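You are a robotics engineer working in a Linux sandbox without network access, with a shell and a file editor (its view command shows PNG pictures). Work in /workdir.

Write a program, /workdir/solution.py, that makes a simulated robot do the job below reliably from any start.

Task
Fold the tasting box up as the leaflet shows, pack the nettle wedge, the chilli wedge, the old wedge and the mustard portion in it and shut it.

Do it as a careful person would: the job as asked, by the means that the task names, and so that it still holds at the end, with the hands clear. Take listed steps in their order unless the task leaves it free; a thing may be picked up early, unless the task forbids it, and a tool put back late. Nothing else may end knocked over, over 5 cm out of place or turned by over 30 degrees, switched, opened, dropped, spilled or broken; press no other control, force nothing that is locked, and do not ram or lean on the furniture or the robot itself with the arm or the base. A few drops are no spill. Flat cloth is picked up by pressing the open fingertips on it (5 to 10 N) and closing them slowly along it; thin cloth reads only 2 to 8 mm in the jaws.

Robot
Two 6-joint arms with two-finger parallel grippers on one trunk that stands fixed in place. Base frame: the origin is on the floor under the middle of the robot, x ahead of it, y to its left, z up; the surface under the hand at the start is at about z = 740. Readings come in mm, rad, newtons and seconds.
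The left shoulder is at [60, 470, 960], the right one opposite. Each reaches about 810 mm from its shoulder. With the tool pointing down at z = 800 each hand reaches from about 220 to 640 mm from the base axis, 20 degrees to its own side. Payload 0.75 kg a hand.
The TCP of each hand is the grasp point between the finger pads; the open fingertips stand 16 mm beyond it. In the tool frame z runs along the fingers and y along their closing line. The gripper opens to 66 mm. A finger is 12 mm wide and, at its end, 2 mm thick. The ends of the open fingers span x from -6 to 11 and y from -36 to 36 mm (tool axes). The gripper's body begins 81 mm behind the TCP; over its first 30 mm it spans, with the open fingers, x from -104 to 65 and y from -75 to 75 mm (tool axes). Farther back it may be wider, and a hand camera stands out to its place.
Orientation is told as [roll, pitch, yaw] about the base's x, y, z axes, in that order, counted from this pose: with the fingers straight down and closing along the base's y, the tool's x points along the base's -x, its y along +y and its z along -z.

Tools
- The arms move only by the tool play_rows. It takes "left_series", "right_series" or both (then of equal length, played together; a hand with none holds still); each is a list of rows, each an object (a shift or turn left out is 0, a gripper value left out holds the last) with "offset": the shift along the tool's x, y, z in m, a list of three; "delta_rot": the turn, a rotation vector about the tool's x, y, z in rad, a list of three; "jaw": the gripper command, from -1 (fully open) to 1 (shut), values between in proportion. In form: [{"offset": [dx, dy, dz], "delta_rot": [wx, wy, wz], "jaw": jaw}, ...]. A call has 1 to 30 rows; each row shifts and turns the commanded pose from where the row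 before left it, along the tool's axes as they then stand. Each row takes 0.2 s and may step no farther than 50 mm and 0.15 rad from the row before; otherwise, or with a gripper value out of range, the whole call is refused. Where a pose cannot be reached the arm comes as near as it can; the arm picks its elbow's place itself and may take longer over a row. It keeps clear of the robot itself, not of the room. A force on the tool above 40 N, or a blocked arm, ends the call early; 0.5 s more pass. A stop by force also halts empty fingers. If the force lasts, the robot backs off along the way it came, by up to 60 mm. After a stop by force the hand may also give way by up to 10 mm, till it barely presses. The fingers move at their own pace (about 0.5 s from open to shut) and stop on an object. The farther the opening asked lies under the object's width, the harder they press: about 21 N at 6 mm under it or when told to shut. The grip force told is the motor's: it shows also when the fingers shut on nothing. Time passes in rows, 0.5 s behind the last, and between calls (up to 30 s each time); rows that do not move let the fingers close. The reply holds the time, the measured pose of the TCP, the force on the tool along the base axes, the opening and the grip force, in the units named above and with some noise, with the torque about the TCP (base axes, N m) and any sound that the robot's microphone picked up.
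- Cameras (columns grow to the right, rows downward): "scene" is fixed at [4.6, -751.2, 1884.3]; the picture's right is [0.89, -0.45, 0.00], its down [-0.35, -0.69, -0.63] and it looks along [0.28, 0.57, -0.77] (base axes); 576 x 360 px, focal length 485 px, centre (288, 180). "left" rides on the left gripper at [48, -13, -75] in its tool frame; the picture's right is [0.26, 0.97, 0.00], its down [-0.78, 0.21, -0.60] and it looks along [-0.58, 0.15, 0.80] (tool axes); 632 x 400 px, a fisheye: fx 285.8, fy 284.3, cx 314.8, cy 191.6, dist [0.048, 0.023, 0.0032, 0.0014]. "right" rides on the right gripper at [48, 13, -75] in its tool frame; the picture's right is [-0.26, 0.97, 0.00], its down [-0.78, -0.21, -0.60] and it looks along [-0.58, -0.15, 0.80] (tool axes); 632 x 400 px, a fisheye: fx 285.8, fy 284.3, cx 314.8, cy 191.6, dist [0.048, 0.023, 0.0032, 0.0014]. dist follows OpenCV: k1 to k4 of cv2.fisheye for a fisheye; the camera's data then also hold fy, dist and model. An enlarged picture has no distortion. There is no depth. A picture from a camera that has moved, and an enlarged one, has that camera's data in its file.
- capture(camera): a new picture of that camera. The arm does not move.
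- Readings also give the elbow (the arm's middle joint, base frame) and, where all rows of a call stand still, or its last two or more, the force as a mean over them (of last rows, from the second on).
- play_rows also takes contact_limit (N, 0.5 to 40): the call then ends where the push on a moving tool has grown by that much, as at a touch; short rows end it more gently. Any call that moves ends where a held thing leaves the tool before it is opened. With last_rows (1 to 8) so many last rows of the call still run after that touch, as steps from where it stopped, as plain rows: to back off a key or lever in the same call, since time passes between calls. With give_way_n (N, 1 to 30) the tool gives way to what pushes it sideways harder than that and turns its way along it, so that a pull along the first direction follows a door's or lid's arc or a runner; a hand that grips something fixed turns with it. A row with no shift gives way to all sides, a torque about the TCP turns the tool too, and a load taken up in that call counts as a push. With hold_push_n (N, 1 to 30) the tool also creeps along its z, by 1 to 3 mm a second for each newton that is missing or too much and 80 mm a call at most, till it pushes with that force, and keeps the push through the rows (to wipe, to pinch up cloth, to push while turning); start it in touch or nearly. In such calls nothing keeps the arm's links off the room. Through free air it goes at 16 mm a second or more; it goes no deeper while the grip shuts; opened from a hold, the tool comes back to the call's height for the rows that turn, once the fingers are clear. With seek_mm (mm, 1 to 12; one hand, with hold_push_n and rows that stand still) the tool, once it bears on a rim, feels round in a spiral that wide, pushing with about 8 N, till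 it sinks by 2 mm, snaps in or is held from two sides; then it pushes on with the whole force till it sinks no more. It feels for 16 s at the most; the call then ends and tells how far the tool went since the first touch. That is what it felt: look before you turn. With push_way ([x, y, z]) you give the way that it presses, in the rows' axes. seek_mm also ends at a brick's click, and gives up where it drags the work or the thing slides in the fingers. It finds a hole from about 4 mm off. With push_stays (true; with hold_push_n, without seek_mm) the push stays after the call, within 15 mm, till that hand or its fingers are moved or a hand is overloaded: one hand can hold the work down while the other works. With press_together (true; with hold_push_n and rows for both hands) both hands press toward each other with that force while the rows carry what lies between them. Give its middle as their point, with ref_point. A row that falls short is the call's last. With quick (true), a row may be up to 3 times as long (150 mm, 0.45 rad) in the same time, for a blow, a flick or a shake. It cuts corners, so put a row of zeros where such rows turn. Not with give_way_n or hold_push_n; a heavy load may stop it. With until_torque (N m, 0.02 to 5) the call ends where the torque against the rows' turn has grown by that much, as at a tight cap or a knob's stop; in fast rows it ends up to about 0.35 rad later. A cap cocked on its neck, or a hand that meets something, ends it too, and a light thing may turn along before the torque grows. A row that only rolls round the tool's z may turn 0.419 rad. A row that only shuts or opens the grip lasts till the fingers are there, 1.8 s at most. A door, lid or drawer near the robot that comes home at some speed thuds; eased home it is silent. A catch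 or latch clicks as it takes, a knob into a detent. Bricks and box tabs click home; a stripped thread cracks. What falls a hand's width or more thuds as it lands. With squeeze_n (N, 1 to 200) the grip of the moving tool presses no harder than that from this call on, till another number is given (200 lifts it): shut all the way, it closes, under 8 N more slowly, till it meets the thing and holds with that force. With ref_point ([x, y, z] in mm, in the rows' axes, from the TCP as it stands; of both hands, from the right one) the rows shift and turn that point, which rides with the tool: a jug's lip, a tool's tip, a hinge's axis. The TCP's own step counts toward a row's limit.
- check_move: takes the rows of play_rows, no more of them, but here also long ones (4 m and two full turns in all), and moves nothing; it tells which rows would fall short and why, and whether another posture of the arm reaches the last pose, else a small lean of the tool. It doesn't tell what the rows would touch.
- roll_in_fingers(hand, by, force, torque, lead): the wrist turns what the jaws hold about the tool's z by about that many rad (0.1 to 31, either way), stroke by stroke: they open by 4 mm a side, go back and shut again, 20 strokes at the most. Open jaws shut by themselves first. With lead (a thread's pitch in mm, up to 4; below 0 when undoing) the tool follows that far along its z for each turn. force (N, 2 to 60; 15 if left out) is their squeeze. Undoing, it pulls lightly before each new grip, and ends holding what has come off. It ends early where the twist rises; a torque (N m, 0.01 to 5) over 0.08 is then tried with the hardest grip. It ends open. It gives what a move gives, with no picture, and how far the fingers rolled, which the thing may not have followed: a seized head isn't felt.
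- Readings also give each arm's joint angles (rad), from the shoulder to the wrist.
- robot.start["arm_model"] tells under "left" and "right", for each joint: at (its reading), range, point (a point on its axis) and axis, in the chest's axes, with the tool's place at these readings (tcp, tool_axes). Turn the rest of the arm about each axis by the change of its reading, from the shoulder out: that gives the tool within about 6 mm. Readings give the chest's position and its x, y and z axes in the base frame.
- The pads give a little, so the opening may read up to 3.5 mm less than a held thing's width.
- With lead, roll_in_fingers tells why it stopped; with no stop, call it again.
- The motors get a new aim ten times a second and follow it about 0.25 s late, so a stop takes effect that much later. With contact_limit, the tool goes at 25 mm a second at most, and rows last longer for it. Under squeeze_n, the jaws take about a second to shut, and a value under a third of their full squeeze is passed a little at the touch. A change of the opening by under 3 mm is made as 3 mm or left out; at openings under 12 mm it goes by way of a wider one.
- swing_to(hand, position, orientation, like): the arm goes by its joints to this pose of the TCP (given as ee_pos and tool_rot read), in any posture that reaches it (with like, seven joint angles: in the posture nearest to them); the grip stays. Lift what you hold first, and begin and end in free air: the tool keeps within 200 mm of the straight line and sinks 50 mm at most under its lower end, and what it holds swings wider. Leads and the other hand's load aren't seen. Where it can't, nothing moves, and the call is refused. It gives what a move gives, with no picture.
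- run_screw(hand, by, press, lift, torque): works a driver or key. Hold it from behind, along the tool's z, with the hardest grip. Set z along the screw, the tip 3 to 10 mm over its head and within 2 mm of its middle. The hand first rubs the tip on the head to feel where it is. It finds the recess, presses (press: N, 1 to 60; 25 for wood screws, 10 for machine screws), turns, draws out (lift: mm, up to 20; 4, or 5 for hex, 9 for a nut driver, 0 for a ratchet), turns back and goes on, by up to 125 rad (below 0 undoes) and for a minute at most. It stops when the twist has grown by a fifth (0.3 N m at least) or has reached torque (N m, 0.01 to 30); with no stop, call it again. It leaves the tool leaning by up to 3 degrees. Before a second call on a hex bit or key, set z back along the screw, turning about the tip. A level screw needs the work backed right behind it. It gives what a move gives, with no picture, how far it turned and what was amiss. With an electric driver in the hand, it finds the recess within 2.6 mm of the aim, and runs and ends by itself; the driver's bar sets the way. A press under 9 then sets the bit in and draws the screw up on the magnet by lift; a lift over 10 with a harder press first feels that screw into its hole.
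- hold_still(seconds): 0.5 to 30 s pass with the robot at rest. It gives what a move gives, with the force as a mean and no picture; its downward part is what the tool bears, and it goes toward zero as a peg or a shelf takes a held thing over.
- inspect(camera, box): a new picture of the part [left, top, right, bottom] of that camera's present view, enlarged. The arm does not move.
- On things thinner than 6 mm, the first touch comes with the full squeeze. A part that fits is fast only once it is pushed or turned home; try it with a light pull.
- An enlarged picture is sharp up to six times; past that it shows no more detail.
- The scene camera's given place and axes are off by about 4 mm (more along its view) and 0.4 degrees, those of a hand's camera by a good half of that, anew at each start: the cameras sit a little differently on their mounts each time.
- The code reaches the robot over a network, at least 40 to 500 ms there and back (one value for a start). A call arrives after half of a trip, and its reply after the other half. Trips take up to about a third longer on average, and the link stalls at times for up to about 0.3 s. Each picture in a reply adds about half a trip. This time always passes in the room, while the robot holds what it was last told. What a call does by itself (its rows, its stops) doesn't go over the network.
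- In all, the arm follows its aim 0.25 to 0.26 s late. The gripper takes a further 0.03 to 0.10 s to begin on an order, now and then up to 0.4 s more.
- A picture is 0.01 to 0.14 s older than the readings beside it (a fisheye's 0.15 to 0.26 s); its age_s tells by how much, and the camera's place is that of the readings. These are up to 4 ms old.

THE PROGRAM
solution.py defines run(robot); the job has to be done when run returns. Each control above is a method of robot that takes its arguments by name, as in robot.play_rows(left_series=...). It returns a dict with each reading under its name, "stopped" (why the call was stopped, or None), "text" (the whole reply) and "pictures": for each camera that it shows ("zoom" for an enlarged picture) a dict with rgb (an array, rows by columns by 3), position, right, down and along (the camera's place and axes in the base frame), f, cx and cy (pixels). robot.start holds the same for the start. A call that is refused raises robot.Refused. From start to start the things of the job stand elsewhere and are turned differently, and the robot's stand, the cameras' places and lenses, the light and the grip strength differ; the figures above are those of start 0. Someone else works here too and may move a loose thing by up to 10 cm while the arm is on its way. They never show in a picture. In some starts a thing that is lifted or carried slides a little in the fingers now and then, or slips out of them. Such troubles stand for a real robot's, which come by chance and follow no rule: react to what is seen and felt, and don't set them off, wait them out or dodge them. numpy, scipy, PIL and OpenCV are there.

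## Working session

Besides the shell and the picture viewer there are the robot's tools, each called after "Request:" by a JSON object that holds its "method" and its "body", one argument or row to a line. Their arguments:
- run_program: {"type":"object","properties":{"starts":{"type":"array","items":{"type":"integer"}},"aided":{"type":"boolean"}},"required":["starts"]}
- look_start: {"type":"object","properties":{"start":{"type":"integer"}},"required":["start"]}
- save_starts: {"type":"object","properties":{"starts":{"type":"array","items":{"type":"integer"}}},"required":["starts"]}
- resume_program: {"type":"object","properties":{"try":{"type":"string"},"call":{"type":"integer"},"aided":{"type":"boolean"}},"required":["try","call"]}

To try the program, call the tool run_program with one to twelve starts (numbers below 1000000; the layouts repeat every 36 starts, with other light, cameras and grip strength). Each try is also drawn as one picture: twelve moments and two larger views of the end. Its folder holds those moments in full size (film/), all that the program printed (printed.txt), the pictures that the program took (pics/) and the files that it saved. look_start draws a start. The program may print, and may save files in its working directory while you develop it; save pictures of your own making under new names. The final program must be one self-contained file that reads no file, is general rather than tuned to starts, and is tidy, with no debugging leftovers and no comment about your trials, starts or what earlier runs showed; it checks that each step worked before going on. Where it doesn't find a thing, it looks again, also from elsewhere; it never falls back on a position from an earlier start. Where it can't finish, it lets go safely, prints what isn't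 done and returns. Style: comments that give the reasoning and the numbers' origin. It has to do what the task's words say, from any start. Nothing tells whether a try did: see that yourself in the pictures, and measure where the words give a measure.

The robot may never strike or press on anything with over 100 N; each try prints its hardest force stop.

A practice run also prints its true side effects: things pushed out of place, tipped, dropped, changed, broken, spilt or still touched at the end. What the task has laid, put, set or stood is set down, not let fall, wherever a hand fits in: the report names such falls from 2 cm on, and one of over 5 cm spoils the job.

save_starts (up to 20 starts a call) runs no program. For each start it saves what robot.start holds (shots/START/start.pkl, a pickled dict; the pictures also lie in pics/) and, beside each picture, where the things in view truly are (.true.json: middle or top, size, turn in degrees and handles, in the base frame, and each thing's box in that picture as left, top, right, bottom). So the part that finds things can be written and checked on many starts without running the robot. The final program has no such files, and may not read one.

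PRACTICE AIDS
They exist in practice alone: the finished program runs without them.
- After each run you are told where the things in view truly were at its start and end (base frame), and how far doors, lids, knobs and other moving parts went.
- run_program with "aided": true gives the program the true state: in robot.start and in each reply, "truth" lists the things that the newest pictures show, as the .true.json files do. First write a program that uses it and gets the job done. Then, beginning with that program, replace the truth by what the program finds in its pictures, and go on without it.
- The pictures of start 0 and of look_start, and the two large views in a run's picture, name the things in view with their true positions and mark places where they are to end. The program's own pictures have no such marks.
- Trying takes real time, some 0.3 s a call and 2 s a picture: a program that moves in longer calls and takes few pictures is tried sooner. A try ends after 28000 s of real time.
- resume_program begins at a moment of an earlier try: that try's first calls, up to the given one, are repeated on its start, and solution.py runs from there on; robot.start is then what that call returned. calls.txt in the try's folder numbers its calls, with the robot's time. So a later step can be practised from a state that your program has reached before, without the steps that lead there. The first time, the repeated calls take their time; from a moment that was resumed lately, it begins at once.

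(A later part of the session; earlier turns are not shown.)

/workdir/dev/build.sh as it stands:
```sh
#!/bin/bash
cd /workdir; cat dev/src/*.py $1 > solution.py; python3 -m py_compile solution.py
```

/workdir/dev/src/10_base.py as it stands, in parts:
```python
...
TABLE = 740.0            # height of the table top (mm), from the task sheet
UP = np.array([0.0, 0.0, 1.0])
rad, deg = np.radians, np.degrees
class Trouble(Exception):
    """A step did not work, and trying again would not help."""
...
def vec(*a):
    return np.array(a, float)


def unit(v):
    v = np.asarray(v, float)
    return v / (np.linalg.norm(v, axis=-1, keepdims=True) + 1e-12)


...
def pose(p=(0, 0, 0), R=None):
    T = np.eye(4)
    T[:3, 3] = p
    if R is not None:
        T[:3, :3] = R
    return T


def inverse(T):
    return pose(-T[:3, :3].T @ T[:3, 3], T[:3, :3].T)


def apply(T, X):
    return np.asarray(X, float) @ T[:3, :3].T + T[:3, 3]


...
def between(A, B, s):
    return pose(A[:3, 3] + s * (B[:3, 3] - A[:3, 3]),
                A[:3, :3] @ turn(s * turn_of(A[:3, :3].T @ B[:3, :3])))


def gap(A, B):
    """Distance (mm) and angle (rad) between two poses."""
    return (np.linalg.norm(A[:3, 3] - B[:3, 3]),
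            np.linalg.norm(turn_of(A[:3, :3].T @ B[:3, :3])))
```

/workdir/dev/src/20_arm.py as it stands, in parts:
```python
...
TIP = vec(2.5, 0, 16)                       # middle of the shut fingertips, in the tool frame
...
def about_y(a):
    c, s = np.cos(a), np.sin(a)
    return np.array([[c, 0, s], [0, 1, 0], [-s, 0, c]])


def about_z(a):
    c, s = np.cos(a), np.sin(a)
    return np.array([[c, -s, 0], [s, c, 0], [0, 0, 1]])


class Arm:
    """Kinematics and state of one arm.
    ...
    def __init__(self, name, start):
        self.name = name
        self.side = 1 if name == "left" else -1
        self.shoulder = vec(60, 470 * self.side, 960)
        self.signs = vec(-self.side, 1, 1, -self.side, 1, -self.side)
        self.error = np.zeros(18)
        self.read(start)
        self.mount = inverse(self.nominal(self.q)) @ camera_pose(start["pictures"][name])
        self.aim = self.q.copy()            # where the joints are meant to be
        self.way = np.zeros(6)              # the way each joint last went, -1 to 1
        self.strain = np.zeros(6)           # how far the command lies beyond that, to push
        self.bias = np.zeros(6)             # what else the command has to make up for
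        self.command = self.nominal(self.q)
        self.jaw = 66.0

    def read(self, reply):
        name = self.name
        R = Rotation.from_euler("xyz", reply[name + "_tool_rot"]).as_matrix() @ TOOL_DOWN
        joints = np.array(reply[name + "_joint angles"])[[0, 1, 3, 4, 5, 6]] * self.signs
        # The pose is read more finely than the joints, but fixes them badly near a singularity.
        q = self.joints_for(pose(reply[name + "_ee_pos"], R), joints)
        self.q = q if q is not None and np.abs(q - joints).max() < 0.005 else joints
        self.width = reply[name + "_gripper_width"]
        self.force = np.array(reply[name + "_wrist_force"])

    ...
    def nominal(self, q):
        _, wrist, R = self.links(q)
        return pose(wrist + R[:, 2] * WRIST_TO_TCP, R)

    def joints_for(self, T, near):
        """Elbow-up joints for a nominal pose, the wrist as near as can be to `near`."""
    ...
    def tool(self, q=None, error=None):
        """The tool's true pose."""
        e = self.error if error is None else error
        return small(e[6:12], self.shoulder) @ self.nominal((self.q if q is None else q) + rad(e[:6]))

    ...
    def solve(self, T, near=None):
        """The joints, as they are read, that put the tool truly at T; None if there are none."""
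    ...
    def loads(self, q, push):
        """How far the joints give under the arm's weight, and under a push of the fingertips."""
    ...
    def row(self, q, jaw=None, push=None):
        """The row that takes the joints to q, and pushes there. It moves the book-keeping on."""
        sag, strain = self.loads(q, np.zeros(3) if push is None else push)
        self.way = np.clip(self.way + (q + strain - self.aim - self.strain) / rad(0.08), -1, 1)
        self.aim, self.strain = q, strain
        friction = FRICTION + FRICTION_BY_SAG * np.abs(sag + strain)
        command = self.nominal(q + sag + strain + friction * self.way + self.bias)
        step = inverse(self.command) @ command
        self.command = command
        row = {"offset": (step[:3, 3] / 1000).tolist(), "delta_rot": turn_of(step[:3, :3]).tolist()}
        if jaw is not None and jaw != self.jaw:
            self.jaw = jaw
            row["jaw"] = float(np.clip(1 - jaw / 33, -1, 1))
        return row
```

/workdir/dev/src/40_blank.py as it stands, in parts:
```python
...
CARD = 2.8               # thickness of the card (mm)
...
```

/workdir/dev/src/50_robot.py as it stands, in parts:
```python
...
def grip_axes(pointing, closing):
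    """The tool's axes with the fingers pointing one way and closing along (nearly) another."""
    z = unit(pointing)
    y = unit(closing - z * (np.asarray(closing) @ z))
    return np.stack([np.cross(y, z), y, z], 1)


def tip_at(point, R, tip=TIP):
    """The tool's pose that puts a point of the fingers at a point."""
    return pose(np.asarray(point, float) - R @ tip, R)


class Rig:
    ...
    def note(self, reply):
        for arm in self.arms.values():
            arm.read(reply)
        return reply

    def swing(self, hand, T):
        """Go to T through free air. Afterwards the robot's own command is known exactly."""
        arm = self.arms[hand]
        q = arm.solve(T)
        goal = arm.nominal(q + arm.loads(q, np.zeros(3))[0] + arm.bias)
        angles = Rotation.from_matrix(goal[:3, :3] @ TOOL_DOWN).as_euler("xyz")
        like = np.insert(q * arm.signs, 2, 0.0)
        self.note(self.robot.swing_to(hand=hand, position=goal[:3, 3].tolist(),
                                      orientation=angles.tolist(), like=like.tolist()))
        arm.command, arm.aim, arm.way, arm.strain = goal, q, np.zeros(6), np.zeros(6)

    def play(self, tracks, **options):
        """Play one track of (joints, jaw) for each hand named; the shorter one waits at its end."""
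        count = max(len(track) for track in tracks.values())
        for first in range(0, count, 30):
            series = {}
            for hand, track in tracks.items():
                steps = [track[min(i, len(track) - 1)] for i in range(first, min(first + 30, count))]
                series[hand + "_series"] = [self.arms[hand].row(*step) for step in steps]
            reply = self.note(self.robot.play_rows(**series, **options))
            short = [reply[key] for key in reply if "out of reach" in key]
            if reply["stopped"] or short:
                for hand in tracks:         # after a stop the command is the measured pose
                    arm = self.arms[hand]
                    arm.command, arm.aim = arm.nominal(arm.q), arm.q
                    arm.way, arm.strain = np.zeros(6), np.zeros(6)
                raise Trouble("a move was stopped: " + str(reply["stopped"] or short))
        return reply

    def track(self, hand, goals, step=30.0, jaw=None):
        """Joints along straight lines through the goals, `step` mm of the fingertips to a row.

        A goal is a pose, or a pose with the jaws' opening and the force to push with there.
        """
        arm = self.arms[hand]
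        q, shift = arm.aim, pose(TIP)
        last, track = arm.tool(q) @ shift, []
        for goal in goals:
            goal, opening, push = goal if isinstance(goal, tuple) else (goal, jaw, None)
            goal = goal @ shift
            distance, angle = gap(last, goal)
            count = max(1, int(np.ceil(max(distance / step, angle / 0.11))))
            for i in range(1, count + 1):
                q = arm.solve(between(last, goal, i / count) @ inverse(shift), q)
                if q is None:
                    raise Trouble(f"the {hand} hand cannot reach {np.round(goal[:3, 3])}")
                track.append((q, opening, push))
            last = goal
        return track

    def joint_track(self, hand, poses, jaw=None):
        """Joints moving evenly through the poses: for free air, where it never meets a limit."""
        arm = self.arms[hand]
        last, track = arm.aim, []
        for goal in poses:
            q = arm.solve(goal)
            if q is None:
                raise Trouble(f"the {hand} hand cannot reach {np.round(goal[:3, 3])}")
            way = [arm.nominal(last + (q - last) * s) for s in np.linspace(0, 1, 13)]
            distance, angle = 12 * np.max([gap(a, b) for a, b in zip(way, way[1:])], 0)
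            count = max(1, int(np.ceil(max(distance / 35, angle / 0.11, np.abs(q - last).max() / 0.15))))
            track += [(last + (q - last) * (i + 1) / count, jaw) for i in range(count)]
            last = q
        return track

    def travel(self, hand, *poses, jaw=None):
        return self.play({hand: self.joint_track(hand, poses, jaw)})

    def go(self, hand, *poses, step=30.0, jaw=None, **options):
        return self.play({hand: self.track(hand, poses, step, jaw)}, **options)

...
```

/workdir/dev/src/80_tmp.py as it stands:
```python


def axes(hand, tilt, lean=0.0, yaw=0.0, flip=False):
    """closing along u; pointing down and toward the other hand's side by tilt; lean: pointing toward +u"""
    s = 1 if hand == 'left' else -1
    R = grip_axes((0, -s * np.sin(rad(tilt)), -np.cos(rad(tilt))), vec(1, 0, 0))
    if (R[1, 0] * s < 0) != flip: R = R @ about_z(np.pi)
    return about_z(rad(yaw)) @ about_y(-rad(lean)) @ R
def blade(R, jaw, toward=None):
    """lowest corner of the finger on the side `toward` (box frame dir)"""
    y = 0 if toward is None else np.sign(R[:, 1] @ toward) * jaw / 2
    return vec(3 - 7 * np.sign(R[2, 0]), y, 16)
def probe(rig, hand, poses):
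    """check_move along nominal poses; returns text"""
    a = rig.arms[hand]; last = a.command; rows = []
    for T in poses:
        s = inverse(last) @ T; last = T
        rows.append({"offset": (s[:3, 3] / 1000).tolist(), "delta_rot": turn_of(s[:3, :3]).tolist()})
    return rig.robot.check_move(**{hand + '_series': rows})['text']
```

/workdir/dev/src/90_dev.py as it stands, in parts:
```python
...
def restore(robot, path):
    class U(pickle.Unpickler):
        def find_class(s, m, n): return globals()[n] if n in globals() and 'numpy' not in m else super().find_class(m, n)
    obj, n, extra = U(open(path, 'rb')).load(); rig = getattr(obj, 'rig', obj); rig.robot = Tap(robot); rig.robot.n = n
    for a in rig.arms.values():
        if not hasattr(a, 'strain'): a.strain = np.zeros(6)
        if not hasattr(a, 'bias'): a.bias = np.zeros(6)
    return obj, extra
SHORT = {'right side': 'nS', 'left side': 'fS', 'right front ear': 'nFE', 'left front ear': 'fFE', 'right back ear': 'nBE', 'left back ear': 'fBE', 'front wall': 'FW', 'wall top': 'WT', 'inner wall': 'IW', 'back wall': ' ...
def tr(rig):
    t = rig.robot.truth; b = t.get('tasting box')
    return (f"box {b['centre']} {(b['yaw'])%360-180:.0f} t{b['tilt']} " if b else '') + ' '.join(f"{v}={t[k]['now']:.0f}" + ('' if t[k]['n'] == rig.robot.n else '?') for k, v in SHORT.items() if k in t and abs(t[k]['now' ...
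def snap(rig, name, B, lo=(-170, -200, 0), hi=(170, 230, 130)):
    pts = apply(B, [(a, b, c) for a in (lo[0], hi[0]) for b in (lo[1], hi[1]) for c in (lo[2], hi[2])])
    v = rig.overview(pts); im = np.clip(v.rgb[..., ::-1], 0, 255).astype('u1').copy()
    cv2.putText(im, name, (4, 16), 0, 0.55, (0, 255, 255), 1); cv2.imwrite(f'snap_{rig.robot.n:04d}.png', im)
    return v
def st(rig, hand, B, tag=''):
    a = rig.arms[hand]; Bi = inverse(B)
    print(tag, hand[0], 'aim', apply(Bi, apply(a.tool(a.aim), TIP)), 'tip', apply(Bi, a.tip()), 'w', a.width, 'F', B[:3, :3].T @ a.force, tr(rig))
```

Request:
{"method": "resume_program", "body": {
  "try": "008_start33",
  "call": 66,
  "aided": true
}}

```text
start 33: the program ran to its end; ended at 114 s after 21 calls; force stops 0; side effects: wj box is still touched; wj box inner is still touched; picture: runs/018_start33/film.png
truly, at the start (base frame, mm): tasting box middle [382.0, 36.0, 741.0], turned 179.0 degrees; nettle wedge middle [610.0, 443.0, 752.0], turned -72.0 degrees; tasting box inside top [381.0, 34.0, 743.0], turned 179.0 degrees; chilli wedge middle [277.0, 322.0, 752.0], turned -84.0 degrees; old wedge middle [648.0, -295.0, 752.0], turned 108.0 degrees; mustard portion middle [619.0, -426.0, 752.0], turned 146.0 degrees; tasting box wall top middle [385.0, 189.0, 741.0], turned to -0.0 degrees (shut 90.0, open 0.0); tasting box inner wall middle [386.0, 218.0, 741.0], turned to -0.0 degrees (shut 90.0, open 0.0); tasting box front wall middle [385.0, 159.0, 741.0], turned to -0.0 degrees (shut 90.0, open 0.0); tasting box right front ear middle [267.0, 161.0, 741.0], turned to -0.0 degrees (shut 90.0, open 0.0); tasting box left front ear middle [503.0, 156.0, 741.0], turned to -0.0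 degrees (shut 90.0, open 0.0); tasting box right side middle [263.0, 39.0, 741.0], turned to 0.0 degrees (shut 90.0, open 0.0); tasting box left side middle [500.0, 33.0, 741.0], turned to 0.0 degrees (shut 90.0, open 0.0); tasting box right back ear middle [261.0, -84.0, 741.0], turned to 0.0 degrees (shut 90.0, open 0.0); tasting box back wall middle [378.0, -87.0, 741.0], turned to -0.0 degrees (shut 90.0, open 0.0); tasting box right lid wing middle [268.0, -206.0, 741.0], turned to 0.0 degrees (shut 90.0, open 0.0)
truly, at the end (base frame, mm): tasting box middle [381.0, 34.0, 741.0], turned 179.0 degrees; nettle wedge middle [610.0, 443.0, 752.0], turned -72.0 degrees; tasting box inside top [381.0, 32.0, 743.0], turned 179.0 degrees; chilli wedge middle [277.0, 322.0, 752.0], turned -84.0 degrees; old wedge middle [648.0, -295.0, 752.0], turned 108.0 degrees; mustard portion middle [619.0, -426.0, 752.0], turned 146.0 degrees; tasting box inner wall middle [386.0, 216.0, 751.0], turned to 2.0 degrees (shut 90.0, open 0.0); tasting box wall top middle [385.0, 187.0, 746.0], turned to 2.4 degrees (shut 90.0, open 0.0); tasting box front wall middle [384.0, 157.0, 744.0], turned to 4.7 degrees (shut 90.0, open 0.0); tasting box right front ear middle [266.0, 160.0, 742.0], turned to 0.0 degrees (shut 90.0, open 0.0); tasting box left front ear middle [502.0, 154.0, 742.0], turned to 0.0 degrees (shut 90.0, open 0.0); tasting box right side middle [263.0, 37.0, 742.0], turned to 0.0 degrees (shut 90.0, open 0.0); tasting box left side middle [499.0, 31.0, 742.0], turned to 0.0 degrees (shut 90.0, open 0.0); tasting box back wall middle [378.0, -89.0, 741.0], turned to -0.0 degrees (shut 90.0, open 0.0); tasting box right back ear middle [260.0, -85.0, 742.0], turned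 to 0.0 degrees (shut 90.0, open 0.0); tasting box left back ear middle [496.0, -91.0, 742.0], turned to 0.0 degrees (shut 90.0, open 0.0)
truly, parts that move: tasting box wall top turns from 90 (shut) to 0 (open) degrees: -0 at the start, -0 to 2.4 on the way, 2.4 at the end; tasting box inner wall turns from 90 (shut) to 0 (open) degrees: -0 at the start, -0 to 2 on the way, 2 at the end; tasting box front wall turns from 90 (shut) to 0 (open) degrees: -0 at the start, -0 to 4.7 on the way, 4.7 at the end; tasting box right front ear turns from 90 (shut) to 0 (open) degrees: -0 at the start, -0 to -0 on the way, 0 at the end; tasting box left front ear turns from 90 (shut) to 0 (open) degrees: -0 at the start, -0 to -0 on the way, 0 at the end; tasting box right side turns from 90 (shut) to 0 (open) degrees: 0 at the start, 0 to 0 on the way, 0 at the end; tasting box left side turns from 90 (shut) to 0 (open) degrees: 0 at the start, 0 to 0 on the way, 0 at the end; tasting box right back ear turns from 90 (shut) to 0 (open) degrees: 0 at the start, 0 to 0 on the way, 0 at the end
hold r aim [-0.  85.7  7.6] tip [-2.2 86.3  7.8] w 0.0 F [ 4.9 10.5 13.4] box [381.0, 36.0, 741.0] -1 t0 
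== 10 2 touch [ -0.3 217.5   0.7] [ 1.4 -1.2  1.6] box [381.0, 36.0, 741.0] -1 t0 
edge [ -0.6 207.9   1.9] [-3.   5.4  0.9] box [381.0, 36.0, 741.0] -1 t0 
z2 [  0.1 207.7   2. ] [-0.4  2.  -2.9] box [381.0, 35.0, 741.0] -1 t0 
z4 [  0.1 207.6   3.8] [ 0.8  2.3 -4.1] box [381.0, 35.0, 741.0] -1 t0 FW=1
z7 [ -0.  207.3   7.2] [ 0.7  1.2 -4.1] box [381.0, 35.0, 741.0] -1 t0 FW=2 WT=1
z12 [ -1.2 203.9  12.2] [-1.1  0.3 -3.3] box [381.0, 35.0, 741.0] -1 t0 FW=1 WT=1 IW=1
== 10 5 touch [ -0.2 219.3   0.9] [-0.2 -1.   2.2] box [381.0, 35.0, 741.0] -1 t0 FW=1 WT=1 IW=1
edge [ -1.8 206.8   1.4] [-1.4  7.1 -0.5] box [381.0, 35.0, 741.0] -1 t0 FW=1 WT=1 IW=1
z2 [ -1.8 206.5   1.8] [ 1.   4.6 -5. ] box [381.0, 34.0, 741.0] -1 t0 FW=1 WT=1 IW=1
z4 [ -1.6 206.2   4.2] [ 1.1  3.9 -4.4] box [381.0, 34.0, 741.0] -1 t0 FW=2 WT=1 IW=1
z7 [ -1.4 205.7   7.1] [ 1.1  4.5 -3.6] box [381.0, 34.0, 741.0] -1 t0 FW=3 WT=1 IW=1
z12 [ -1.5 205.4  11.5] [ 0.   5.4 -4. ] box [381.0, 34.0, 741.0] -1 t0 FW=5 WT=2 IW=2
```

```bash
cd /workdir
cat > dev/exp/e3.py <<'EOF'
def run(robot):
    rig, ex = restore(robot, '/workdir/runs/008_start33/ck_cal.pkl'); B = ex['B']; RB = B[:3, :3]
    L = rig.arms['left']
    snap(rig, 'start', B)
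    Rr = axes('right', 45); tr_ = blade(Rr, 0)
    hold = lambda z: B @ tip_at((10, 50, z), Rr, tr_)
    rig.travel('right', hold(60), jaw=0); rig.go('right', hold(10), hold(CARD), step=10)
    rig.go('right', (hold(CARD), 0, -15 * UP), (hold(CARD), 0, -15 * UP)); st(rig, 'right', B, 'hold')
    R = axes('left', 35, -8); tp = blade(R, 66, vec(1, 0, 0))
    at = lambda u, z: B @ tip_at((u, 55, z), R, tp)
    def show(tag): 
        print(tag, apply(inverse(B) @ L.tool(), tp), L.force, tr(rig))
    def arc(a, f=4, r=53.5):
        d = vec(np.cos(rad(a)), 0, np.sin(rad(a)))
        p = vec(91.5, 0, 1.4) + r * d
        return (at(p[0], p[2] - 1.4), 66, RB @ (-f * d))
    for f in (5, 8, 12):
        rig.travel('left', at(153, 40), jaw=66); rig.go('left', at(153, 10), at(153, 0), (at(153, 0), 66, -2 * UP), step=10); show(f'== {f} touch')
        rig.go('left', (at(145, 0), 66, -2 * UP), (at(145, 0), 66, RB @ (-f, 0, -2)), step=3); show('edge')
        for a in (5, 10, 20, 30):
            rig.go('left', arc(a - 2.5, f), arc(a, f), step=3); show(f'arc{a}')
        snap(rig, f'f{f}', B); ok = rig.robot.truth['left side']['now'] > 15
        rig.go('left', at(153, 26), step=5); show('free')
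        if ok: break
    rig.go('left', at(153, 5), at(140, 5), step=10); show('under')
    for a in (45, 60, 90, 105, 120, 135, 150):
        rig.go('left', arc(a, 0, 40), step=5); show(f'fold{a}')
        rig.go('left', arc(a - 20, 0, 40), arc(max(a - 60, 10), 0, 50), step=10); show(f'  free')
        rig.note(rig.robot.hold_still(seconds=5)); show(f'  +5s')
        rig.go('left', arc(a - 20, 0, 40), step=10)
    snap(rig, 'end', B)
EOF
dev/build.sh dev/exp/e3.py
```

```text
(no output)
```

Request:
{"method": "resume_program", "body": {
  "try": "008_start33",
  "call": 66,
  "aided": true
}}

```text
start 33: the program crashed; ended at 119 s after 25 calls; force stops 0; side effects: wj box is still touched; picture: runs/019_start33/film.png
truly, at the start (base frame, mm): tasting box middle [382.0, 36.0, 741.0], turned 179.0 degrees; nettle wedge middle [610.0, 443.0, 752.0], turned -72.0 degrees; tasting box inside top [381.0, 34.0, 743.0], turned 179.0 degrees; chilli wedge middle [277.0, 322.0, 752.0], turned -84.0 degrees; old wedge middle [648.0, -295.0, 752.0], turned 108.0 degrees; mustard portion middle [619.0, -426.0, 752.0], turned 146.0 degrees; tasting box wall top middle [385.0, 189.0, 741.0], turned to -0.0 degrees (shut 90.0, open 0.0); tasting box inner wall middle [386.0, 218.0, 741.0], turned to -0.0 degrees (shut 90.0, open 0.0); tasting box front wall middle [385.0, 159.0, 741.0], turned to -0.0 degrees (shut 90.0, open 0.0); tasting box right front ear middle [267.0, 161.0, 741.0], turned to -0.0 degrees (shut 90.0, open 0.0); tasting box left front ear middle [503.0, 156.0, 741.0], turned to -0.0 degrees (shut 90.0, open 0.0); tasting box right side middle [263.0, 39.0, 741.0], turned to 0.0 degrees (shut 90.0, open 0.0); tasting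 box left side middle [500.0, 33.0, 741.0], turned to 0.0 degrees (shut 90.0, open 0.0); tasting box right back ear middle [261.0, -84.0, 741.0], turned to 0.0 degrees (shut 90.0, open 0.0); tasting box back wall middle [378.0, -87.0, 741.0], turned to -0.0 degrees (shut 90.0, open 0.0); tasting box right lid wing middle [268.0, -206.0, 741.0], turned to 0.0 degrees (shut 90.0, open 0.0)
truly, at the end (base frame, mm): tasting box middle [375.0, 36.0, 741.0], turned 180.0 degrees; nettle wedge middle [610.0, 443.0, 752.0], turned -72.0 degrees; tasting box inside top [375.0, 34.0, 743.0], turned 180.0 degrees; chilli wedge middle [277.0, 322.0, 752.0], turned -84.0 degrees; old wedge middle [648.0, -295.0, 752.0], turned 108.0 degrees; mustard portion middle [619.0, -426.0, 752.0], turned 146.0 degrees; tasting box left side middle [493.0, 35.0, 741.0], turned to -0.0 degrees (shut 90.0, open 0.0); tasting box left front ear middle [494.0, 157.0, 742.0], turned to 0.0 degrees (shut 90.0, open 0.0); tasting box front wall middle [376.0, 159.0, 742.0], turned to 0.0 degrees (shut 90.0, open 0.0); tasting box wall top middle [376.0, 189.0, 742.0], turned to -0.0 degrees (shut 90.0, open 0.0); tasting box right side middle [257.0, 37.0, 742.0], turned to 0.0 degrees (shut 90.0, open 0.0); tasting box inner wall middle [376.0, 218.0, 742.0], turned to -0.0 degrees (shut 90.0, open 0.0); tasting box right front ear middle [258.0, 159.0, 742.0], turned to 0.0 degrees (shut 90.0, open 0.0); tasting box back wall middle [374.0, -88.0, 741.0], turned to 0.0 degrees (shut 90.0, open 0.0); tasting box left back ear middle [492.0, -88.0, 742.0], turned to 0.0 degrees (shut 90.0, open 0.0); tasting box right back ear middle [256.0, -86.0, 742.0], turned to 0.0 degrees (shut 90.0,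 open 0.0)
truly, parts that move: tasting box wall top turns from 90 (shut) to 0 (open) degrees: -0 at the start, -0 to -0 on the way, -0 at the end; tasting box inner wall turns from 90 (shut) to 0 (open) degrees: -0 at the start, -0 to -0 on the way, -0 at the end; tasting box front wall turns from 90 (shut) to 0 (open) degrees: -0 at the start, -0 to -0 on the way, 0 at the end; tasting box right front ear turns from 90 (shut) to 0 (open) degrees: -0 at the start, -0 to -0 on the way, 0 at the end; tasting box left front ear turns from 90 (shut) to 0 (open) degrees: -0 at the start, -0 to -0 on the way, 0 at the end; tasting box right side turns from 90 (shut) to 0 (open) degrees: 0 at the start, 0 to 0 on the way, 0 at the end; tasting box left side turns from 90 (shut) to 0 (open) degrees: 0 at the start, 0 to 8.1 on the way, -0 at the end; tasting box right back ear turns from 90 (shut) to 0 (open) degrees: 0 at the start, 0 to 0 on the way, 0 at the end
hold r aim [10.  55.3  8.1] tip [ 9.3 54.4  8.2] w 0.0 F [ 1.4  2.8 14.9] box [381.0, 35.0, 741.0] -1 t0 
== 5 touch [151.3  54.6  -0.1] [-0.9  1.1  4.6] box [381.0, 35.0, 741.0] -1 t0 
edge [146.8  56.1   0. ] [11.3 -1.5  3.7] box [381.0, 35.0, 741.0] -1 t0 
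arc5 [143.1  55.3   1.6] [12.9 -3.9 -5.6] box [381.0, 35.0, 741.0] -1 t0 fS=1
arc10 [143.   55.4   4.1] [12.9 -4.2 -5.6] box [381.0, 35.0, 741.0] -1 t0 fS=4
arc20 [123.3  42.1   9.9] [ 6.7 -5.3 -3.9] box [379.0, 35.0, 741.0] -1 t0 
arc30 [120.8  43.7  17.4] [ 8.1 -4.4 -3.9] box [379.0, 35.0, 741.0] -1 t0 
free [152.8  54.8  26.3] [-7.3  4.1  2.3] box [379.0, 35.0, 741.0] -1 t0 
== 8 touch [153.5  56.3  -0.1] [-3.8  2.8  3.8] box [379.0, 35.0, 741.0] -1 t0 
edge [145.6  57.3  -0. ] [10.6  0.8  5.4] box [379.0, 35.0, 741.0] -1 t0 
arc5 [140.7  54.8   1.5] [15.2 -3.2 -4.5] box [378.0, 35.0, 741.0] -1 t0 fS=1
arc10 [139.4  55.4   3.4] [15.2 -3.8 -4.3] box [377.0, 35.0, 741.0] -1 t0 fS=3
arc20 [136.7  56.6   8.3] [14.8 -4.5 -5.4] box [375.0, 35.0, 741.0] -1 t0 fS=8
arc30 [108.7  36.4  11.6] [ 8.  -5.3 -4.1] box [375.0, 36.0, 741.0] 0 t0 
free [153.5  55.4  27. ] [-8.5  4.2  2.7] box [375.0, 36.0, 741.0] 0 t0 
== 12 touch [153.   55.7  -0.1] [ 1.2 -0.5  3.1] box [375.0, 36.0, 741.0] 0 t0 
Traceback (most recent call last):
  File "solution.py", line 713, in run
    rig.go('left', (at(145, 0), 66, -2 * UP), (at(145, 0), 66, RB @ (-f, 0, -2)), step=3); show('edge')
    ~~~~~~^^^^^^^^^^^^^^^^^^^^^^^^^^^^^^^^^^^^^^^^^^^^^^^^^^^^^^^^^^^^^^^^^^^^^^^^^^^^^^^
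  File "solution.py", line 533, in go
    return self.play({hand: self.track(hand, poses, step, jaw)}, **options)
           ~~~~~~~~~^^^^^^^^^^^^^^^^^^^^^^^^^^^^^^^^^^^^^^^^^^^^^^^^^^^^^^^
  File "solution.py", line 483, in play
    reply = self.note(self.robot.play_rows(**series, **options))
                      ~~~~~~~~~~~~~~~~~~~~^^^^^^^^^^^^^^^^^^^^^
  File "solution.py", line 663, in call
    r = f(**k)
Refused: row 4 steps farther than a row can; nothing moved
```

```bash
cd /workdir
python3 - <<'EOF'
p='/workdir/dev/src/50_robot.py'; s=open(p).read()
old=s[s.index('        q, shift = arm.aim, pose(TIP)'):s.index('    def joint_track')]
new='''        q, shift = arm.aim, pose(TIP)
        last, pushed, track = arm.tool(q) @ shift, arm.push, []
        for goal in goals:
            goal, opening, push = goal if isinstance(goal, tuple) else (goal, jaw, np.zeros(3))
            goal = goal @ shift
            distance, angle = gap(last, goal)
            count = int(np.ceil(max(distance / step, angle / 0.11, np.linalg.norm(push - pushed) / 4, 1)))
            for s in np.arange(1, count + 1) / count:
                q = arm.solve(between(last, goal, s) @ inverse(shift), q)
                if q is None:
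                    raise Trouble(f"the {hand} hand cannot reach {np.round(goal[:3, 3])}")
                track.append((q, opening, pushed + s * (push - pushed)))
            last, pushed = goal, push
        return track

'''
s=s.replace(old,new)
s=s.replace("arm.command, arm.aim, arm.way, arm.strain = goal, q, np.zeros(6), np.zeros(6)","arm.restart(goal, q)")
s=s.replace("arm.command, arm.aim = arm.nominal(arm.q), arm.q\n                    arm.way, arm.strain = np.zeros(6), np.zeros(6)","arm.restart(arm.nominal(arm.q), arm.q)")
open(p,'w').write(s)
p='/workdir/dev/src/20_arm.py'; s=open(p).read()
old=s[s.index('        self.aim = self.q.copy()'):s.index('    def read(self')]
new='''        self.bias = np.zeros(6)             # what the command has to make up for besides sag
        self.jaw = 66.0
        self.restart(self.nominal(self.q), self.q)

    def restart(self, command, aim):
        self.command = command              # the pose that the robot adds the next row to
        self.aim = aim                      # where the joints are meant to be
        self.push = np.zeros(3)             # the force that the fingertips are meant to push with
        self.strain = np.zeros(6)           # how far the command lies beyond the aim for that
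        self.way = np.zeros(6)              # the way each joint last went, -1 to 1

'''
s=s.replace(old,new)
s=s.replace("""        sag, strain = self.loads(q, np.zeros(3) if push is None else push)
""","""        self.push = np.zeros(3) if push is None else push
        sag, strain = self.loads(q, self.push)
""")
open(p,'w').write(s)
p='/workdir/dev/src/90_dev.py'; s=open(p).read()
s=s.replace("a.bias = np.zeros(6)\n","a.bias = np.zeros(6)\n        if not hasattr(a, 'push'): a.push = np.zeros(3)\n")
open(p,'w').write(s)
EOF
cat >> dev/src/80_tmp.py <<'EOF'
def axv(lean, tilt=0.0, flip=False):
    """closing along v; pointing toward -v by lean, toward +u by tilt; big mount toward +u"""
    R = grip_axes((0, -np.sin(rad(lean)), -np.cos(rad(lean))), vec(0, 1, 0))
    if (R[0, 0] > 0) != flip: R = R @ about_z(np.pi)
    return about_y(-rad(tilt)) @ R
EOF
cat > dev/exp/e6.py <<'EOF'
def run(robot):
    rig, ex = restore(robot, '/workdir/runs/008_start33/ck_cal.pkl'); B = ex['B']; RB = B[:3, :3]
    L = rig.arms['left']
    snap(rig, 'start', B)
    Rr = axes('right', 45, 15); tr_ = blade(Rr, 0)
    hold = lambda z: B @ tip_at((112, 20, z), Rr, tr_)
    rig.travel('right', hold(60), jaw=0); rig.go('right', hold(10), hold(CARD), step=10)
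    rig.go('right', (hold(CARD), 0, -12 * UP), (hold(CARD), 0, -12 * UP)); st(rig, 'right', B, 'hold')
    R = axv(15, 0); tp = vec(3, 33 * np.sign(R[1, 1]), 16)
    at = lambda v, z: B @ tip_at((114, v, z), R, tp)
    def show(tag): 
        print(tag, apply(inverse(B) @ L.tool(), tp), L.force, tr(rig))
    def arc(a, f=4, r=60.3):
        d = vec(0, np.cos(rad(a)), np.sin(rad(a)))
        p = vec(0, 93.2, 1.4) + r * d
        return (at(p[1], p[2] - 0.8), 66, RB @ (-f * d))
    f = 5
    rig.travel('left', at(161, 40), jaw=66); rig.go('left', at(161, 10), at(161, 0.6), (at(161, 0.6), 66, -2 * UP), step=10); show(f'== {f} touch')
    rig.go('left', (at(153.5, 0.6), 66, -2 * UP), (at(153.5, 0.6), 66, RB @ (0, -f, -2)), step=3); show('edge')
    for a in (5, 10, 20, 30, 40):
        rig.go('left', arc(a - 2.5, f), arc(a, f), step=3); show(f'arc{a}')
    snap(rig, f'f{f}', B)
    rig.go('left', arc(40, 0), at(165, 40), step=5); show('free')
    rig.go('left', at(165, 5), at(150, 5), step=10); show('under')
    for a in (45, 60, 75, 90, 105, 120):
        rig.go('left', arc(a, 0, 45), step=5); show(f'fold{a}')
        rig.go('left', arc(a - 20, 0, 45), arc(max(a - 70, 6), 0, 55), step=10); show(f'  free')
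        rig.note(rig.robot.hold_still(seconds=5)); show(f'  +5s')
        rig.go('left', arc(a - 20, 0, 45), step=10)
    snap(rig, 'end', B)
EOF
dev/build.sh dev/exp/e6.py
```

```text
(no output)
```

Request:
{"method": "resume_program", "body": {
  "try": "008_start33",
  "call": 66,
  "aided": true
}}

```text
start 33: the program ran to its end; ended at 176 s after 40 calls; force stops 0; side effects: wj box left side is still touched; picture: runs/020_start33/film.png
truly, at the start (base frame, mm): tasting box middle [382.0, 36.0, 741.0], turned 179.0 degrees; nettle wedge middle [610.0, 443.0, 752.0], turned -72.0 degrees; tasting box inside top [381.0, 34.0, 743.0], turned 179.0 degrees; chilli wedge middle [277.0, 322.0, 752.0], turned -84.0 degrees; old wedge middle [648.0, -295.0, 752.0], turned 108.0 degrees; mustard portion middle [619.0, -426.0, 752.0], turned 146.0 degrees; tasting box wall top middle [385.0, 189.0, 741.0], turned to -0.0 degrees (shut 90.0, open 0.0); tasting box inner wall middle [386.0, 218.0, 741.0], turned to -0.0 degrees (shut 90.0, open 0.0); tasting box front wall middle [385.0, 159.0, 741.0], turned to -0.0 degrees (shut 90.0, open 0.0); tasting box right front ear middle [267.0, 161.0, 741.0], turned to -0.0 degrees (shut 90.0, open 0.0); tasting box left front ear middle [503.0, 156.0, 741.0], turned to -0.0 degrees (shut 90.0, open 0.0); tasting box right side middle [263.0, 39.0, 741.0], turned to 0.0 degrees (shut 90.0, open 0.0); tasting box left side middle [500.0, 33.0, 741.0], turned to 0.0 degrees (shut 90.0, open 0.0); tasting box right back ear middle [261.0, -84.0, 741.0], turned to 0.0 degrees (shut 90.0, open 0.0); tasting box back wall middle [378.0, -87.0, 741.0], turned to -0.0 degrees (shut 90.0, open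 0.0); tasting box right lid wing middle [268.0, -206.0, 741.0], turned to 0.0 degrees (shut 90.0, open 0.0)
truly, at the end (base frame, mm): tasting box middle [381.0, 31.0, 742.0], turned 178.0 degrees; nettle wedge middle [610.0, 443.0, 752.0], turned -72.0 degrees; tasting box inside top [381.0, 29.0, 743.0], turned 178.0 degrees; chilli wedge middle [277.0, 322.0, 752.0], turned -84.0 degrees; old wedge middle [648.0, -295.0, 752.0], turned 108.0 degrees; mustard portion middle [619.0, -426.0, 752.0], turned 146.0 degrees; tasting box left side middle [499.0, 28.0, 741.0], turned to -0.0 degrees (shut 90.0, open 0.0); tasting box left back ear middle [495.0, -95.0, 742.0], turned to 0.0 degrees (shut 90.0, open 0.0); tasting box front wall middle [385.0, 154.0, 742.0], turned to 0.0 degrees (shut 90.0, open 0.0); tasting box wall top middle [386.0, 184.0, 742.0], turned to -0.0 degrees (shut 90.0, open 0.0); tasting box back wall middle [377.0, -92.0, 742.0], turned to 0.0 degrees (shut 90.0, open 0.0); tasting box inner wall middle [386.0, 214.0, 742.0], turned to -0.0 degrees (shut 90.0, open 0.0); tasting box right side middle [263.0, 34.0, 742.0], turned to -0.0 degrees (shut 90.0, open 0.0); leaflet middle [740.0, 30.0, 873.0], turned -82.0 degrees; tasting box right front ear middle [267.0, 157.0, 742.0], turned to -0.0 degrees (shut 90.0, open 0.0); tasting box left lid wing middle [482.0, -217.0, 742.0], turned to 0.0 degrees (shut 90.0, open 0.0)
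truly, parts that move: tasting box wall top turns from 90 (shut) to 0 (open) degrees: -0 at the start, -0 to -0 on the way, -0 at the end; tasting box inner wall turns from 90 (shut) to 0 (open) degrees: -0 at the start, -0 to -0 on the way, -0 at the end; tasting box front wall turns from 90 (shut) to 0 (open) degrees: -0 at the start, -0 to -0 on the way, 0 at the end; tasting box right front ear turns from 90 (shut) to 0 (open) degrees: -0 at the start, -0 to -0 on the way, -0 at the end; tasting box left front ear turns from 90 (shut) to 0 (open) degrees: -0 at the start, -0 to 9.5 on the way, 0.1 at the end; tasting box right side turns from 90 (shut) to 0 (open) degrees: 0 at the start, 0 to 0 on the way, -0 at the end; tasting box left side turns from 90 (shut) to 0 (open) degrees: 0 at the start, 0 to 0 on the way, -0 at the end; tasting box right back ear turns from 90 (shut) to 0 (open) degrees: 0 at the start, 0 to 0 on the way, 0 at the end
hold r aim [110.6  25.3   7.9] tip [108.   26.1   8.2] w 0.0 F [ 2.3  2.9 11.4] box [382.0, 36.0, 742.0] -1 t0 
== 5 touch [112.5 160.    0.7] [-3.3  1.5  4. ] box [382.0, 36.0, 742.0] -1 t0 
edge [113.3 151.1   1.6] [-2.3  7.7 -0.7] box [381.0, 33.0, 742.0] -1 t0 fFE=1
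arc5 [113.5 148.4   6.2] [ 4.9  2.4 -4.1] box [381.0, 31.0, 742.0] -2 t0 fFE=5
arc10 [113.9 147.7  10.9] [ 3.8  2.6 -4. ] box [381.0, 31.0, 742.0] -2 t0 fFE=10
arc20 [104.9 132.   21.8] [-0.9  0.6 -2.6] box [381.0, 31.0, 742.0] -2 t0 
arc30 [105.  131.3  27.2] [ 2.  -0.9 -3.4] box [381.0, 31.0, 742.0] -2 t0 
arc40 [105.5 127.   36.1] [-1.1  1.3 -2.6] box [381.0, 31.0, 742.0] -2 t0 
free [113.6 164.4  39.9] [ 6.8 -4.1 -2.6] box [381.0, 31.0, 742.0] -2 t0 
under [112.9 149.2   4.7] [-7.5  4.3  2.1] box [381.0, 31.0, 742.0] -2 t0 
fold45 [113.5 125.3  31.5] [ 0.5  0.5 -2.7] box [381.0, 31.0, 742.0] -2 t0 
  free [113.4 147.5   6.7] [ 1.1 -1.1  1.4] box [381.0, 31.0, 742.0] -2 t0 
  +5s [112.7 148.3   5.1] [ 0.7 -1.3  1.8] box [381.0, 31.0, 742.0] -2 t0 
fold60 [113.5 115.9  38.6] [-0.1 -0.2 -2.6] box [381.0, 31.0, 742.0] -2 t0 
  free [113.6 146.7   7.1] [ 1.2 -1.2  2.5] box [381.0, 31.0, 742.0] -2 t0 
  +5s [112.7 147.2   5.3] [ 0.2 -1.2  1.6] box [381.0, 31.0, 742.0] -2 t0 
fold75 [114.  104.6  43.8] [-7.3  6.3  1.2] box [381.0, 31.0, 742.0] -2 t0 
  free [113.5 146.8   6.8] [ 0.  -1.5  2. ] box [381.0, 31.0, 742.0] -2 t0 
  +5s [112.1 148.2   5.1] [-2.6  1.7  2. ] box [381.0, 31.0, 742.0] -2 t0 
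fold90 [113.3  93.2  45.5] [-6.8  5.9  1.1] box [381.0, 31.0, 742.0] -2 t0 
  free [113.3 145.5  19.1] [ 3.3 -3.1 -3. ] box [381.0, 31.0, 742.0] -2 t0 
  +5s [113.3 145.8  20. ] [ 2.5 -1.7 -1.4] box [381.0, 31.0, 742.0] -2 t0 
fold105 [113.1  81.3  44.3] [-7.3  6.1  1.4] box [381.0, 31.0, 742.0] -2 t0 
  free [113.2 138.8  32. ] [ 6.4 -4.8 -2.4] box [381.0, 31.0, 742.0] -2 t0 
  +5s [112.6 139.3  32.4] [ 6.2 -4.  -3.3] box [381.0, 31.0, 742.0] -2 t0 
fold120 [114.9  73.4  41. ] [-8.7  7.   2.8] box [381.0, 31.0, 742.0] -2 t0 
  free [112.8 128.6  42.7] [ 7.9 -5.7 -2.5] box [381.0, 31.0, 742.0] -2 t0 
  +5s [112.7 129.1  43.1] [ 5.3 -4.9 -2.4] box [381.0, 31.0, 742.0] -2 t0
```

```bash
cd /workdir && cat >> dev/src/80_tmp.py <<'EOF'
def against(rig, hand, goals, step, press):
    other = 'left' if hand == 'right' else 'right'; o = rig.arms[other]
    tk = rig.track(hand, goals, step)
    return rig.play({hand: tk, other: [(o.aim, None, -press * UP - p * (1, 1, 0)) for _, _, p in tk]})
EOF
python3 - <<'EOF'
p='/workdir/dev/exp/e6.py'; s=open(p).read()
s=s.replace("f = 5\n","f = 10\n").replace("-12 * UP","-18 * UP")
s=s.replace("rig.go('left', (at(153.5, 0.6), 66, -2 * UP), (at(153.5, 0.6), 66, RB @ (0, -f, -2)), step=3)","against(rig, 'left', [(at(153.5, 0.6), 66, -2 * UP), (at(153.5, 0.6), 66, RB @ (0, -f, -2))], 3, 18)")
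s=s.replace("for a in (5, 10, 20, 30, 40):","for a in (5, 10, 15, 20, 25, 30, 35, 40, 45, 50):")
s=s.replace("rig.go('left', arc(a - 2.5, f), arc(a, f), step=3)","against(rig, 'left', [arc(a - 2.5, f), arc(a, f)], 3, 18)")
s=s.replace("rig.go('left', arc(40, 0), at(165, 40), step=5); show('free')","against(rig, 'left', [arc(50, 0), (at(165, 45), 66, 0 * UP)], 5, 10); show('free')\n    if rig.robot.truth['left front ear']['now'] < 5: return")
s=s.replace("for a in (45, 60, 75,","for a in (60, 75,")
open(p,'w').write(s)
EOF
dev/build.sh dev/exp/e6.py
```

```text
(no output)
```

Request:
{"method": "resume_program", "body": {
  "try": "008_start33",
  "call": 66,
  "aided": true
}}

```text
start 33: the program ran to its end; ended at 113 s after 19 calls; force stops 0; side effects: wj box left side is still touched; picture: runs/021_start33/film.png
truly, at the start (base frame, mm): tasting box middle [382.0, 36.0, 741.0], turned 179.0 degrees; nettle wedge middle [610.0, 443.0, 752.0], turned -72.0 degrees; tasting box inside top [381.0, 34.0, 743.0], turned 179.0 degrees; chilli wedge middle [277.0, 322.0, 752.0], turned -84.0 degrees; old wedge middle [648.0, -295.0, 752.0], turned 108.0 degrees; mustard portion middle [619.0, -426.0, 752.0], turned 146.0 degrees; tasting box wall top middle [385.0, 189.0, 741.0], turned to -0.0 degrees (shut 90.0, open 0.0); tasting box inner wall middle [386.0, 218.0, 741.0], turned to -0.0 degrees (shut 90.0, open 0.0); tasting box front wall middle [385.0, 159.0, 741.0], turned to -0.0 degrees (shut 90.0, open 0.0); tasting box right front ear middle [267.0, 161.0, 741.0], turned to -0.0 degrees (shut 90.0, open 0.0); tasting box left front ear middle [503.0, 156.0, 741.0], turned to -0.0 degrees (shut 90.0, open 0.0); tasting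 box right side middle [263.0, 39.0, 741.0], turned to 0.0 degrees (shut 90.0, open 0.0); tasting box left side middle [500.0, 33.0, 741.0], turned to 0.0 degrees (shut 90.0, open 0.0); tasting box right back ear middle [261.0, -84.0, 741.0], turned to 0.0 degrees (shut 90.0, open 0.0); tasting box back wall middle [378.0, -87.0, 741.0], turned to -0.0 degrees (shut 90.0, open 0.0); tasting box right lid wing middle [268.0, -206.0, 741.0], turned to 0.0 degrees (shut 90.0, open 0.0)
truly, at the end (base frame, mm): tasting box middle [362.0, 4.0, 742.0], turned 177.0 degrees; nettle wedge middle [610.0, 443.0, 752.0], turned -72.0 degrees; tasting box inside top [362.0, 2.0, 743.0], turned 177.0 degrees; chilli wedge middle [277.0, 322.0, 752.0], turned -84.0 degrees; old wedge middle [648.0, -295.0, 752.0], turned 108.0 degrees; mustard portion middle [619.0, -426.0, 752.0], turned 146.0 degrees; tasting box left side middle [480.0, -3.0, 741.0], turned to -0.0 degrees (shut 90.0, open 0.0); tasting box front wall middle [369.0, 127.0, 741.0], turned to 0.0 degrees (shut 90.0, open 0.0); tasting box inner wall middle [372.0, 186.0, 742.0], turned to 0.0 degrees (shut 90.0, open 0.0); tasting box wall top middle [370.0, 157.0, 741.0], turned to -0.0 degrees (shut 90.0, open 0.0); tasting box left back ear middle [473.0, -125.0, 742.0], turned to 0.0 degrees (shut 90.0, open 0.0); tasting box back wall middle [356.0, -119.0, 742.0], turned to -0.0 degrees (shut 90.0, open 0.0); tasting box right side middle [244.0, 10.0, 742.0], turned to 0.0 degrees (shut 90.0, open 0.0); leaflet middle [740.0, 30.0, 873.0], turned -82.0 degrees; tasting box right front ear middle [251.0, 132.0, 742.0], turned to 0.0 degrees (shut 90.0, open 0.0); tasting box left lid wing middle [457.0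, -246.0, 742.0], turned to 0.0 degrees (shut 90.0, open 0.0)
truly, parts that move: tasting box wall top turns from 90 (shut) to 0 (open) degrees: -0 at the start, -0 to -0 on the way, -0 at the end; tasting box inner wall turns from 90 (shut) to 0 (open) degrees: -0 at the start, -0 to -0 on the way, 0 at the end; tasting box front wall turns from 90 (shut) to 0 (open) degrees: -0 at the start, -0 to -0 on the way, 0 at the end; tasting box right front ear turns from 90 (shut) to 0 (open) degrees: -0 at the start, -0 to -0 on the way, 0 at the end; tasting box left front ear turns from 90 (shut) to 0 (open) degrees: -0 at the start, -0 to 1.8 on the way, 1.2 at the end; tasting box right side turns from 90 (shut) to 0 (open) degrees: 0 at the start, 0 to 0 on the way, 0 at the end; tasting box left side turns from 90 (shut) to 0 (open) degrees: 0 at the start, 0 to 0 on the way, -0 at the end; tasting box right back ear turns from 90 (shut) to 0 (open) degrees: 0 at the start, 0 to 0 on the way, 0 at the end
hold r aim [110.6  25.3   7.9] tip [107.9  25.4   8.2] w 0.0 F [-0.9 -0.4 21.7] box [382.0, 36.0, 742.0] -1 t0 
== 10 touch [112.  160.6   0.6] [0.  0.3 4.8] box [382.0, 36.0, 742.0] -1 t0 
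edge [112.6 145.2   2.8] [ 1.6  7.5 -3.1] box [379.0, 28.0, 742.0] -2 t0 fFE=2
arc5 [ 94.7 114.   10.7] [ 0.2  0.5 -3.7] box [362.0, 4.0, 742.0] -3 t0 fFE=1
arc10 [ 95.6 115.1  14.6] [ 0.7 -0.2 -3.6] box [362.0, 4.0, 742.0] -3 t0 fFE=1
arc15 [ 96.  115.2  18.3] [ 3.  -1.7 -3. ] box [362.0, 4.0, 742.0] -3 t0 fFE=1
arc20 [ 94.8 116.2  21.1] [ 0.4 -0.3 -3.6] box [362.0, 4.0, 742.0] -3 t0 fFE=1
arc25 [ 94.8 117.2  22.7] [ 0.9  0.5 -3.5] box [362.0, 4.0, 742.0] -3 t0 fFE=1
arc30 [ 94.2 117.1  25.2] [ 0.2 -0.1 -2.7] box [362.0, 4.0, 742.0] -3 t0 fFE=1
arc35 [ 93.6 116.7  27.6] [ 0.4 -0.1 -3.6] box [362.0, 4.0, 742.0] -3 t0 fFE=1
arc40 [ 95.5 114.8  33. ] [-1.8  1.3 -2.3] box [362.0, 4.0, 742.0] -3 t0 fFE=1
arc45 [ 95.  114.1  35.2] [-2.3  1.8 -0.4] box [362.0, 4.0, 742.0] -3 t0 fFE=1
arc50 [ 97.2 112.1  40.4] [-6.2  4.5  1.4] box [362.0, 4.0, 742.0] -3 t0 fFE=1
free [114.9 164.5  45. ] [ 7.6 -5.4 -2.7] box [362.0, 4.0, 742.0] -3 t0 fFE=1
```

```bash
cd /workdir && cat > dev/exp/e7.py <<'EOF'
def run(robot):
    rig, ex = restore(robot, '/workdir/runs/008_start33/ck_cal.pkl'); B = ex['B']; log = []
    hand = 'left'; a = rig.arms[hand]
    P = vec(480, 310, TABLE); out = unit((P - a.shoulder) * (1, 1, 0)); lat = np.cross(UP, out)
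    for tilt, side, roll in [(-10, 0, 0), (0, -35, 60), (0, 35, -45)]:
        R = grip_axes(out * np.tan(rad(tilt)) + lat * np.tan(rad(side)) - UP, lat) @ about_z(rad(roll)); tip = blade(R, 0)
        at = lambda z: tip_at(P + z * UP, R, tip)
        rig.travel(hand, at(50), jaw=0); rig.go(hand, at(10), at(0), (at(0), 0, -20 * UP), step=10); print(tilt, side, deg(a.q))
        for d, f in [(lat, 0), (lat, 3), (lat, -3), (lat, 6), (lat, -6), (lat, 9), (lat, -9), (lat, 0), (out, 5), (out, -5), (out, 10), (out, -10), (out, 0)]:
            F = -20 * UP + f * d
            try: rig.go(hand, (at(0), 0, F), (at(0), 0, F))
            except Trouble as e: print(e); break
            W = []
            for k in range(3):
                r = rig.note(rig.robot.hold_still(seconds=0.5)); W.append(np.r_[r[hand + '_mean force'], r[hand + '_moment']])
            W = np.mean(W, 0); p = apply(a.tool(), tip) - P
            log.append(dict(h=hand, q=a.q, qc=a.joints_for(a.command, a.aim), W=W, F=F, pose=(tilt, side)))
            print('  want', vec(F @ out, F @ lat, F[2]), 'read', -vec(W[:3] @ out, W[:3] @ lat, W[2]), 'tip', vec(p @ out, p @ lat, p[2]))
        rig.go(hand, at(0), at(50))
    pickle.dump(log, open('touch.pkl', 'wb'))
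EOF
dev/build.sh dev/exp/e7.py
```

```text
(no output)
```

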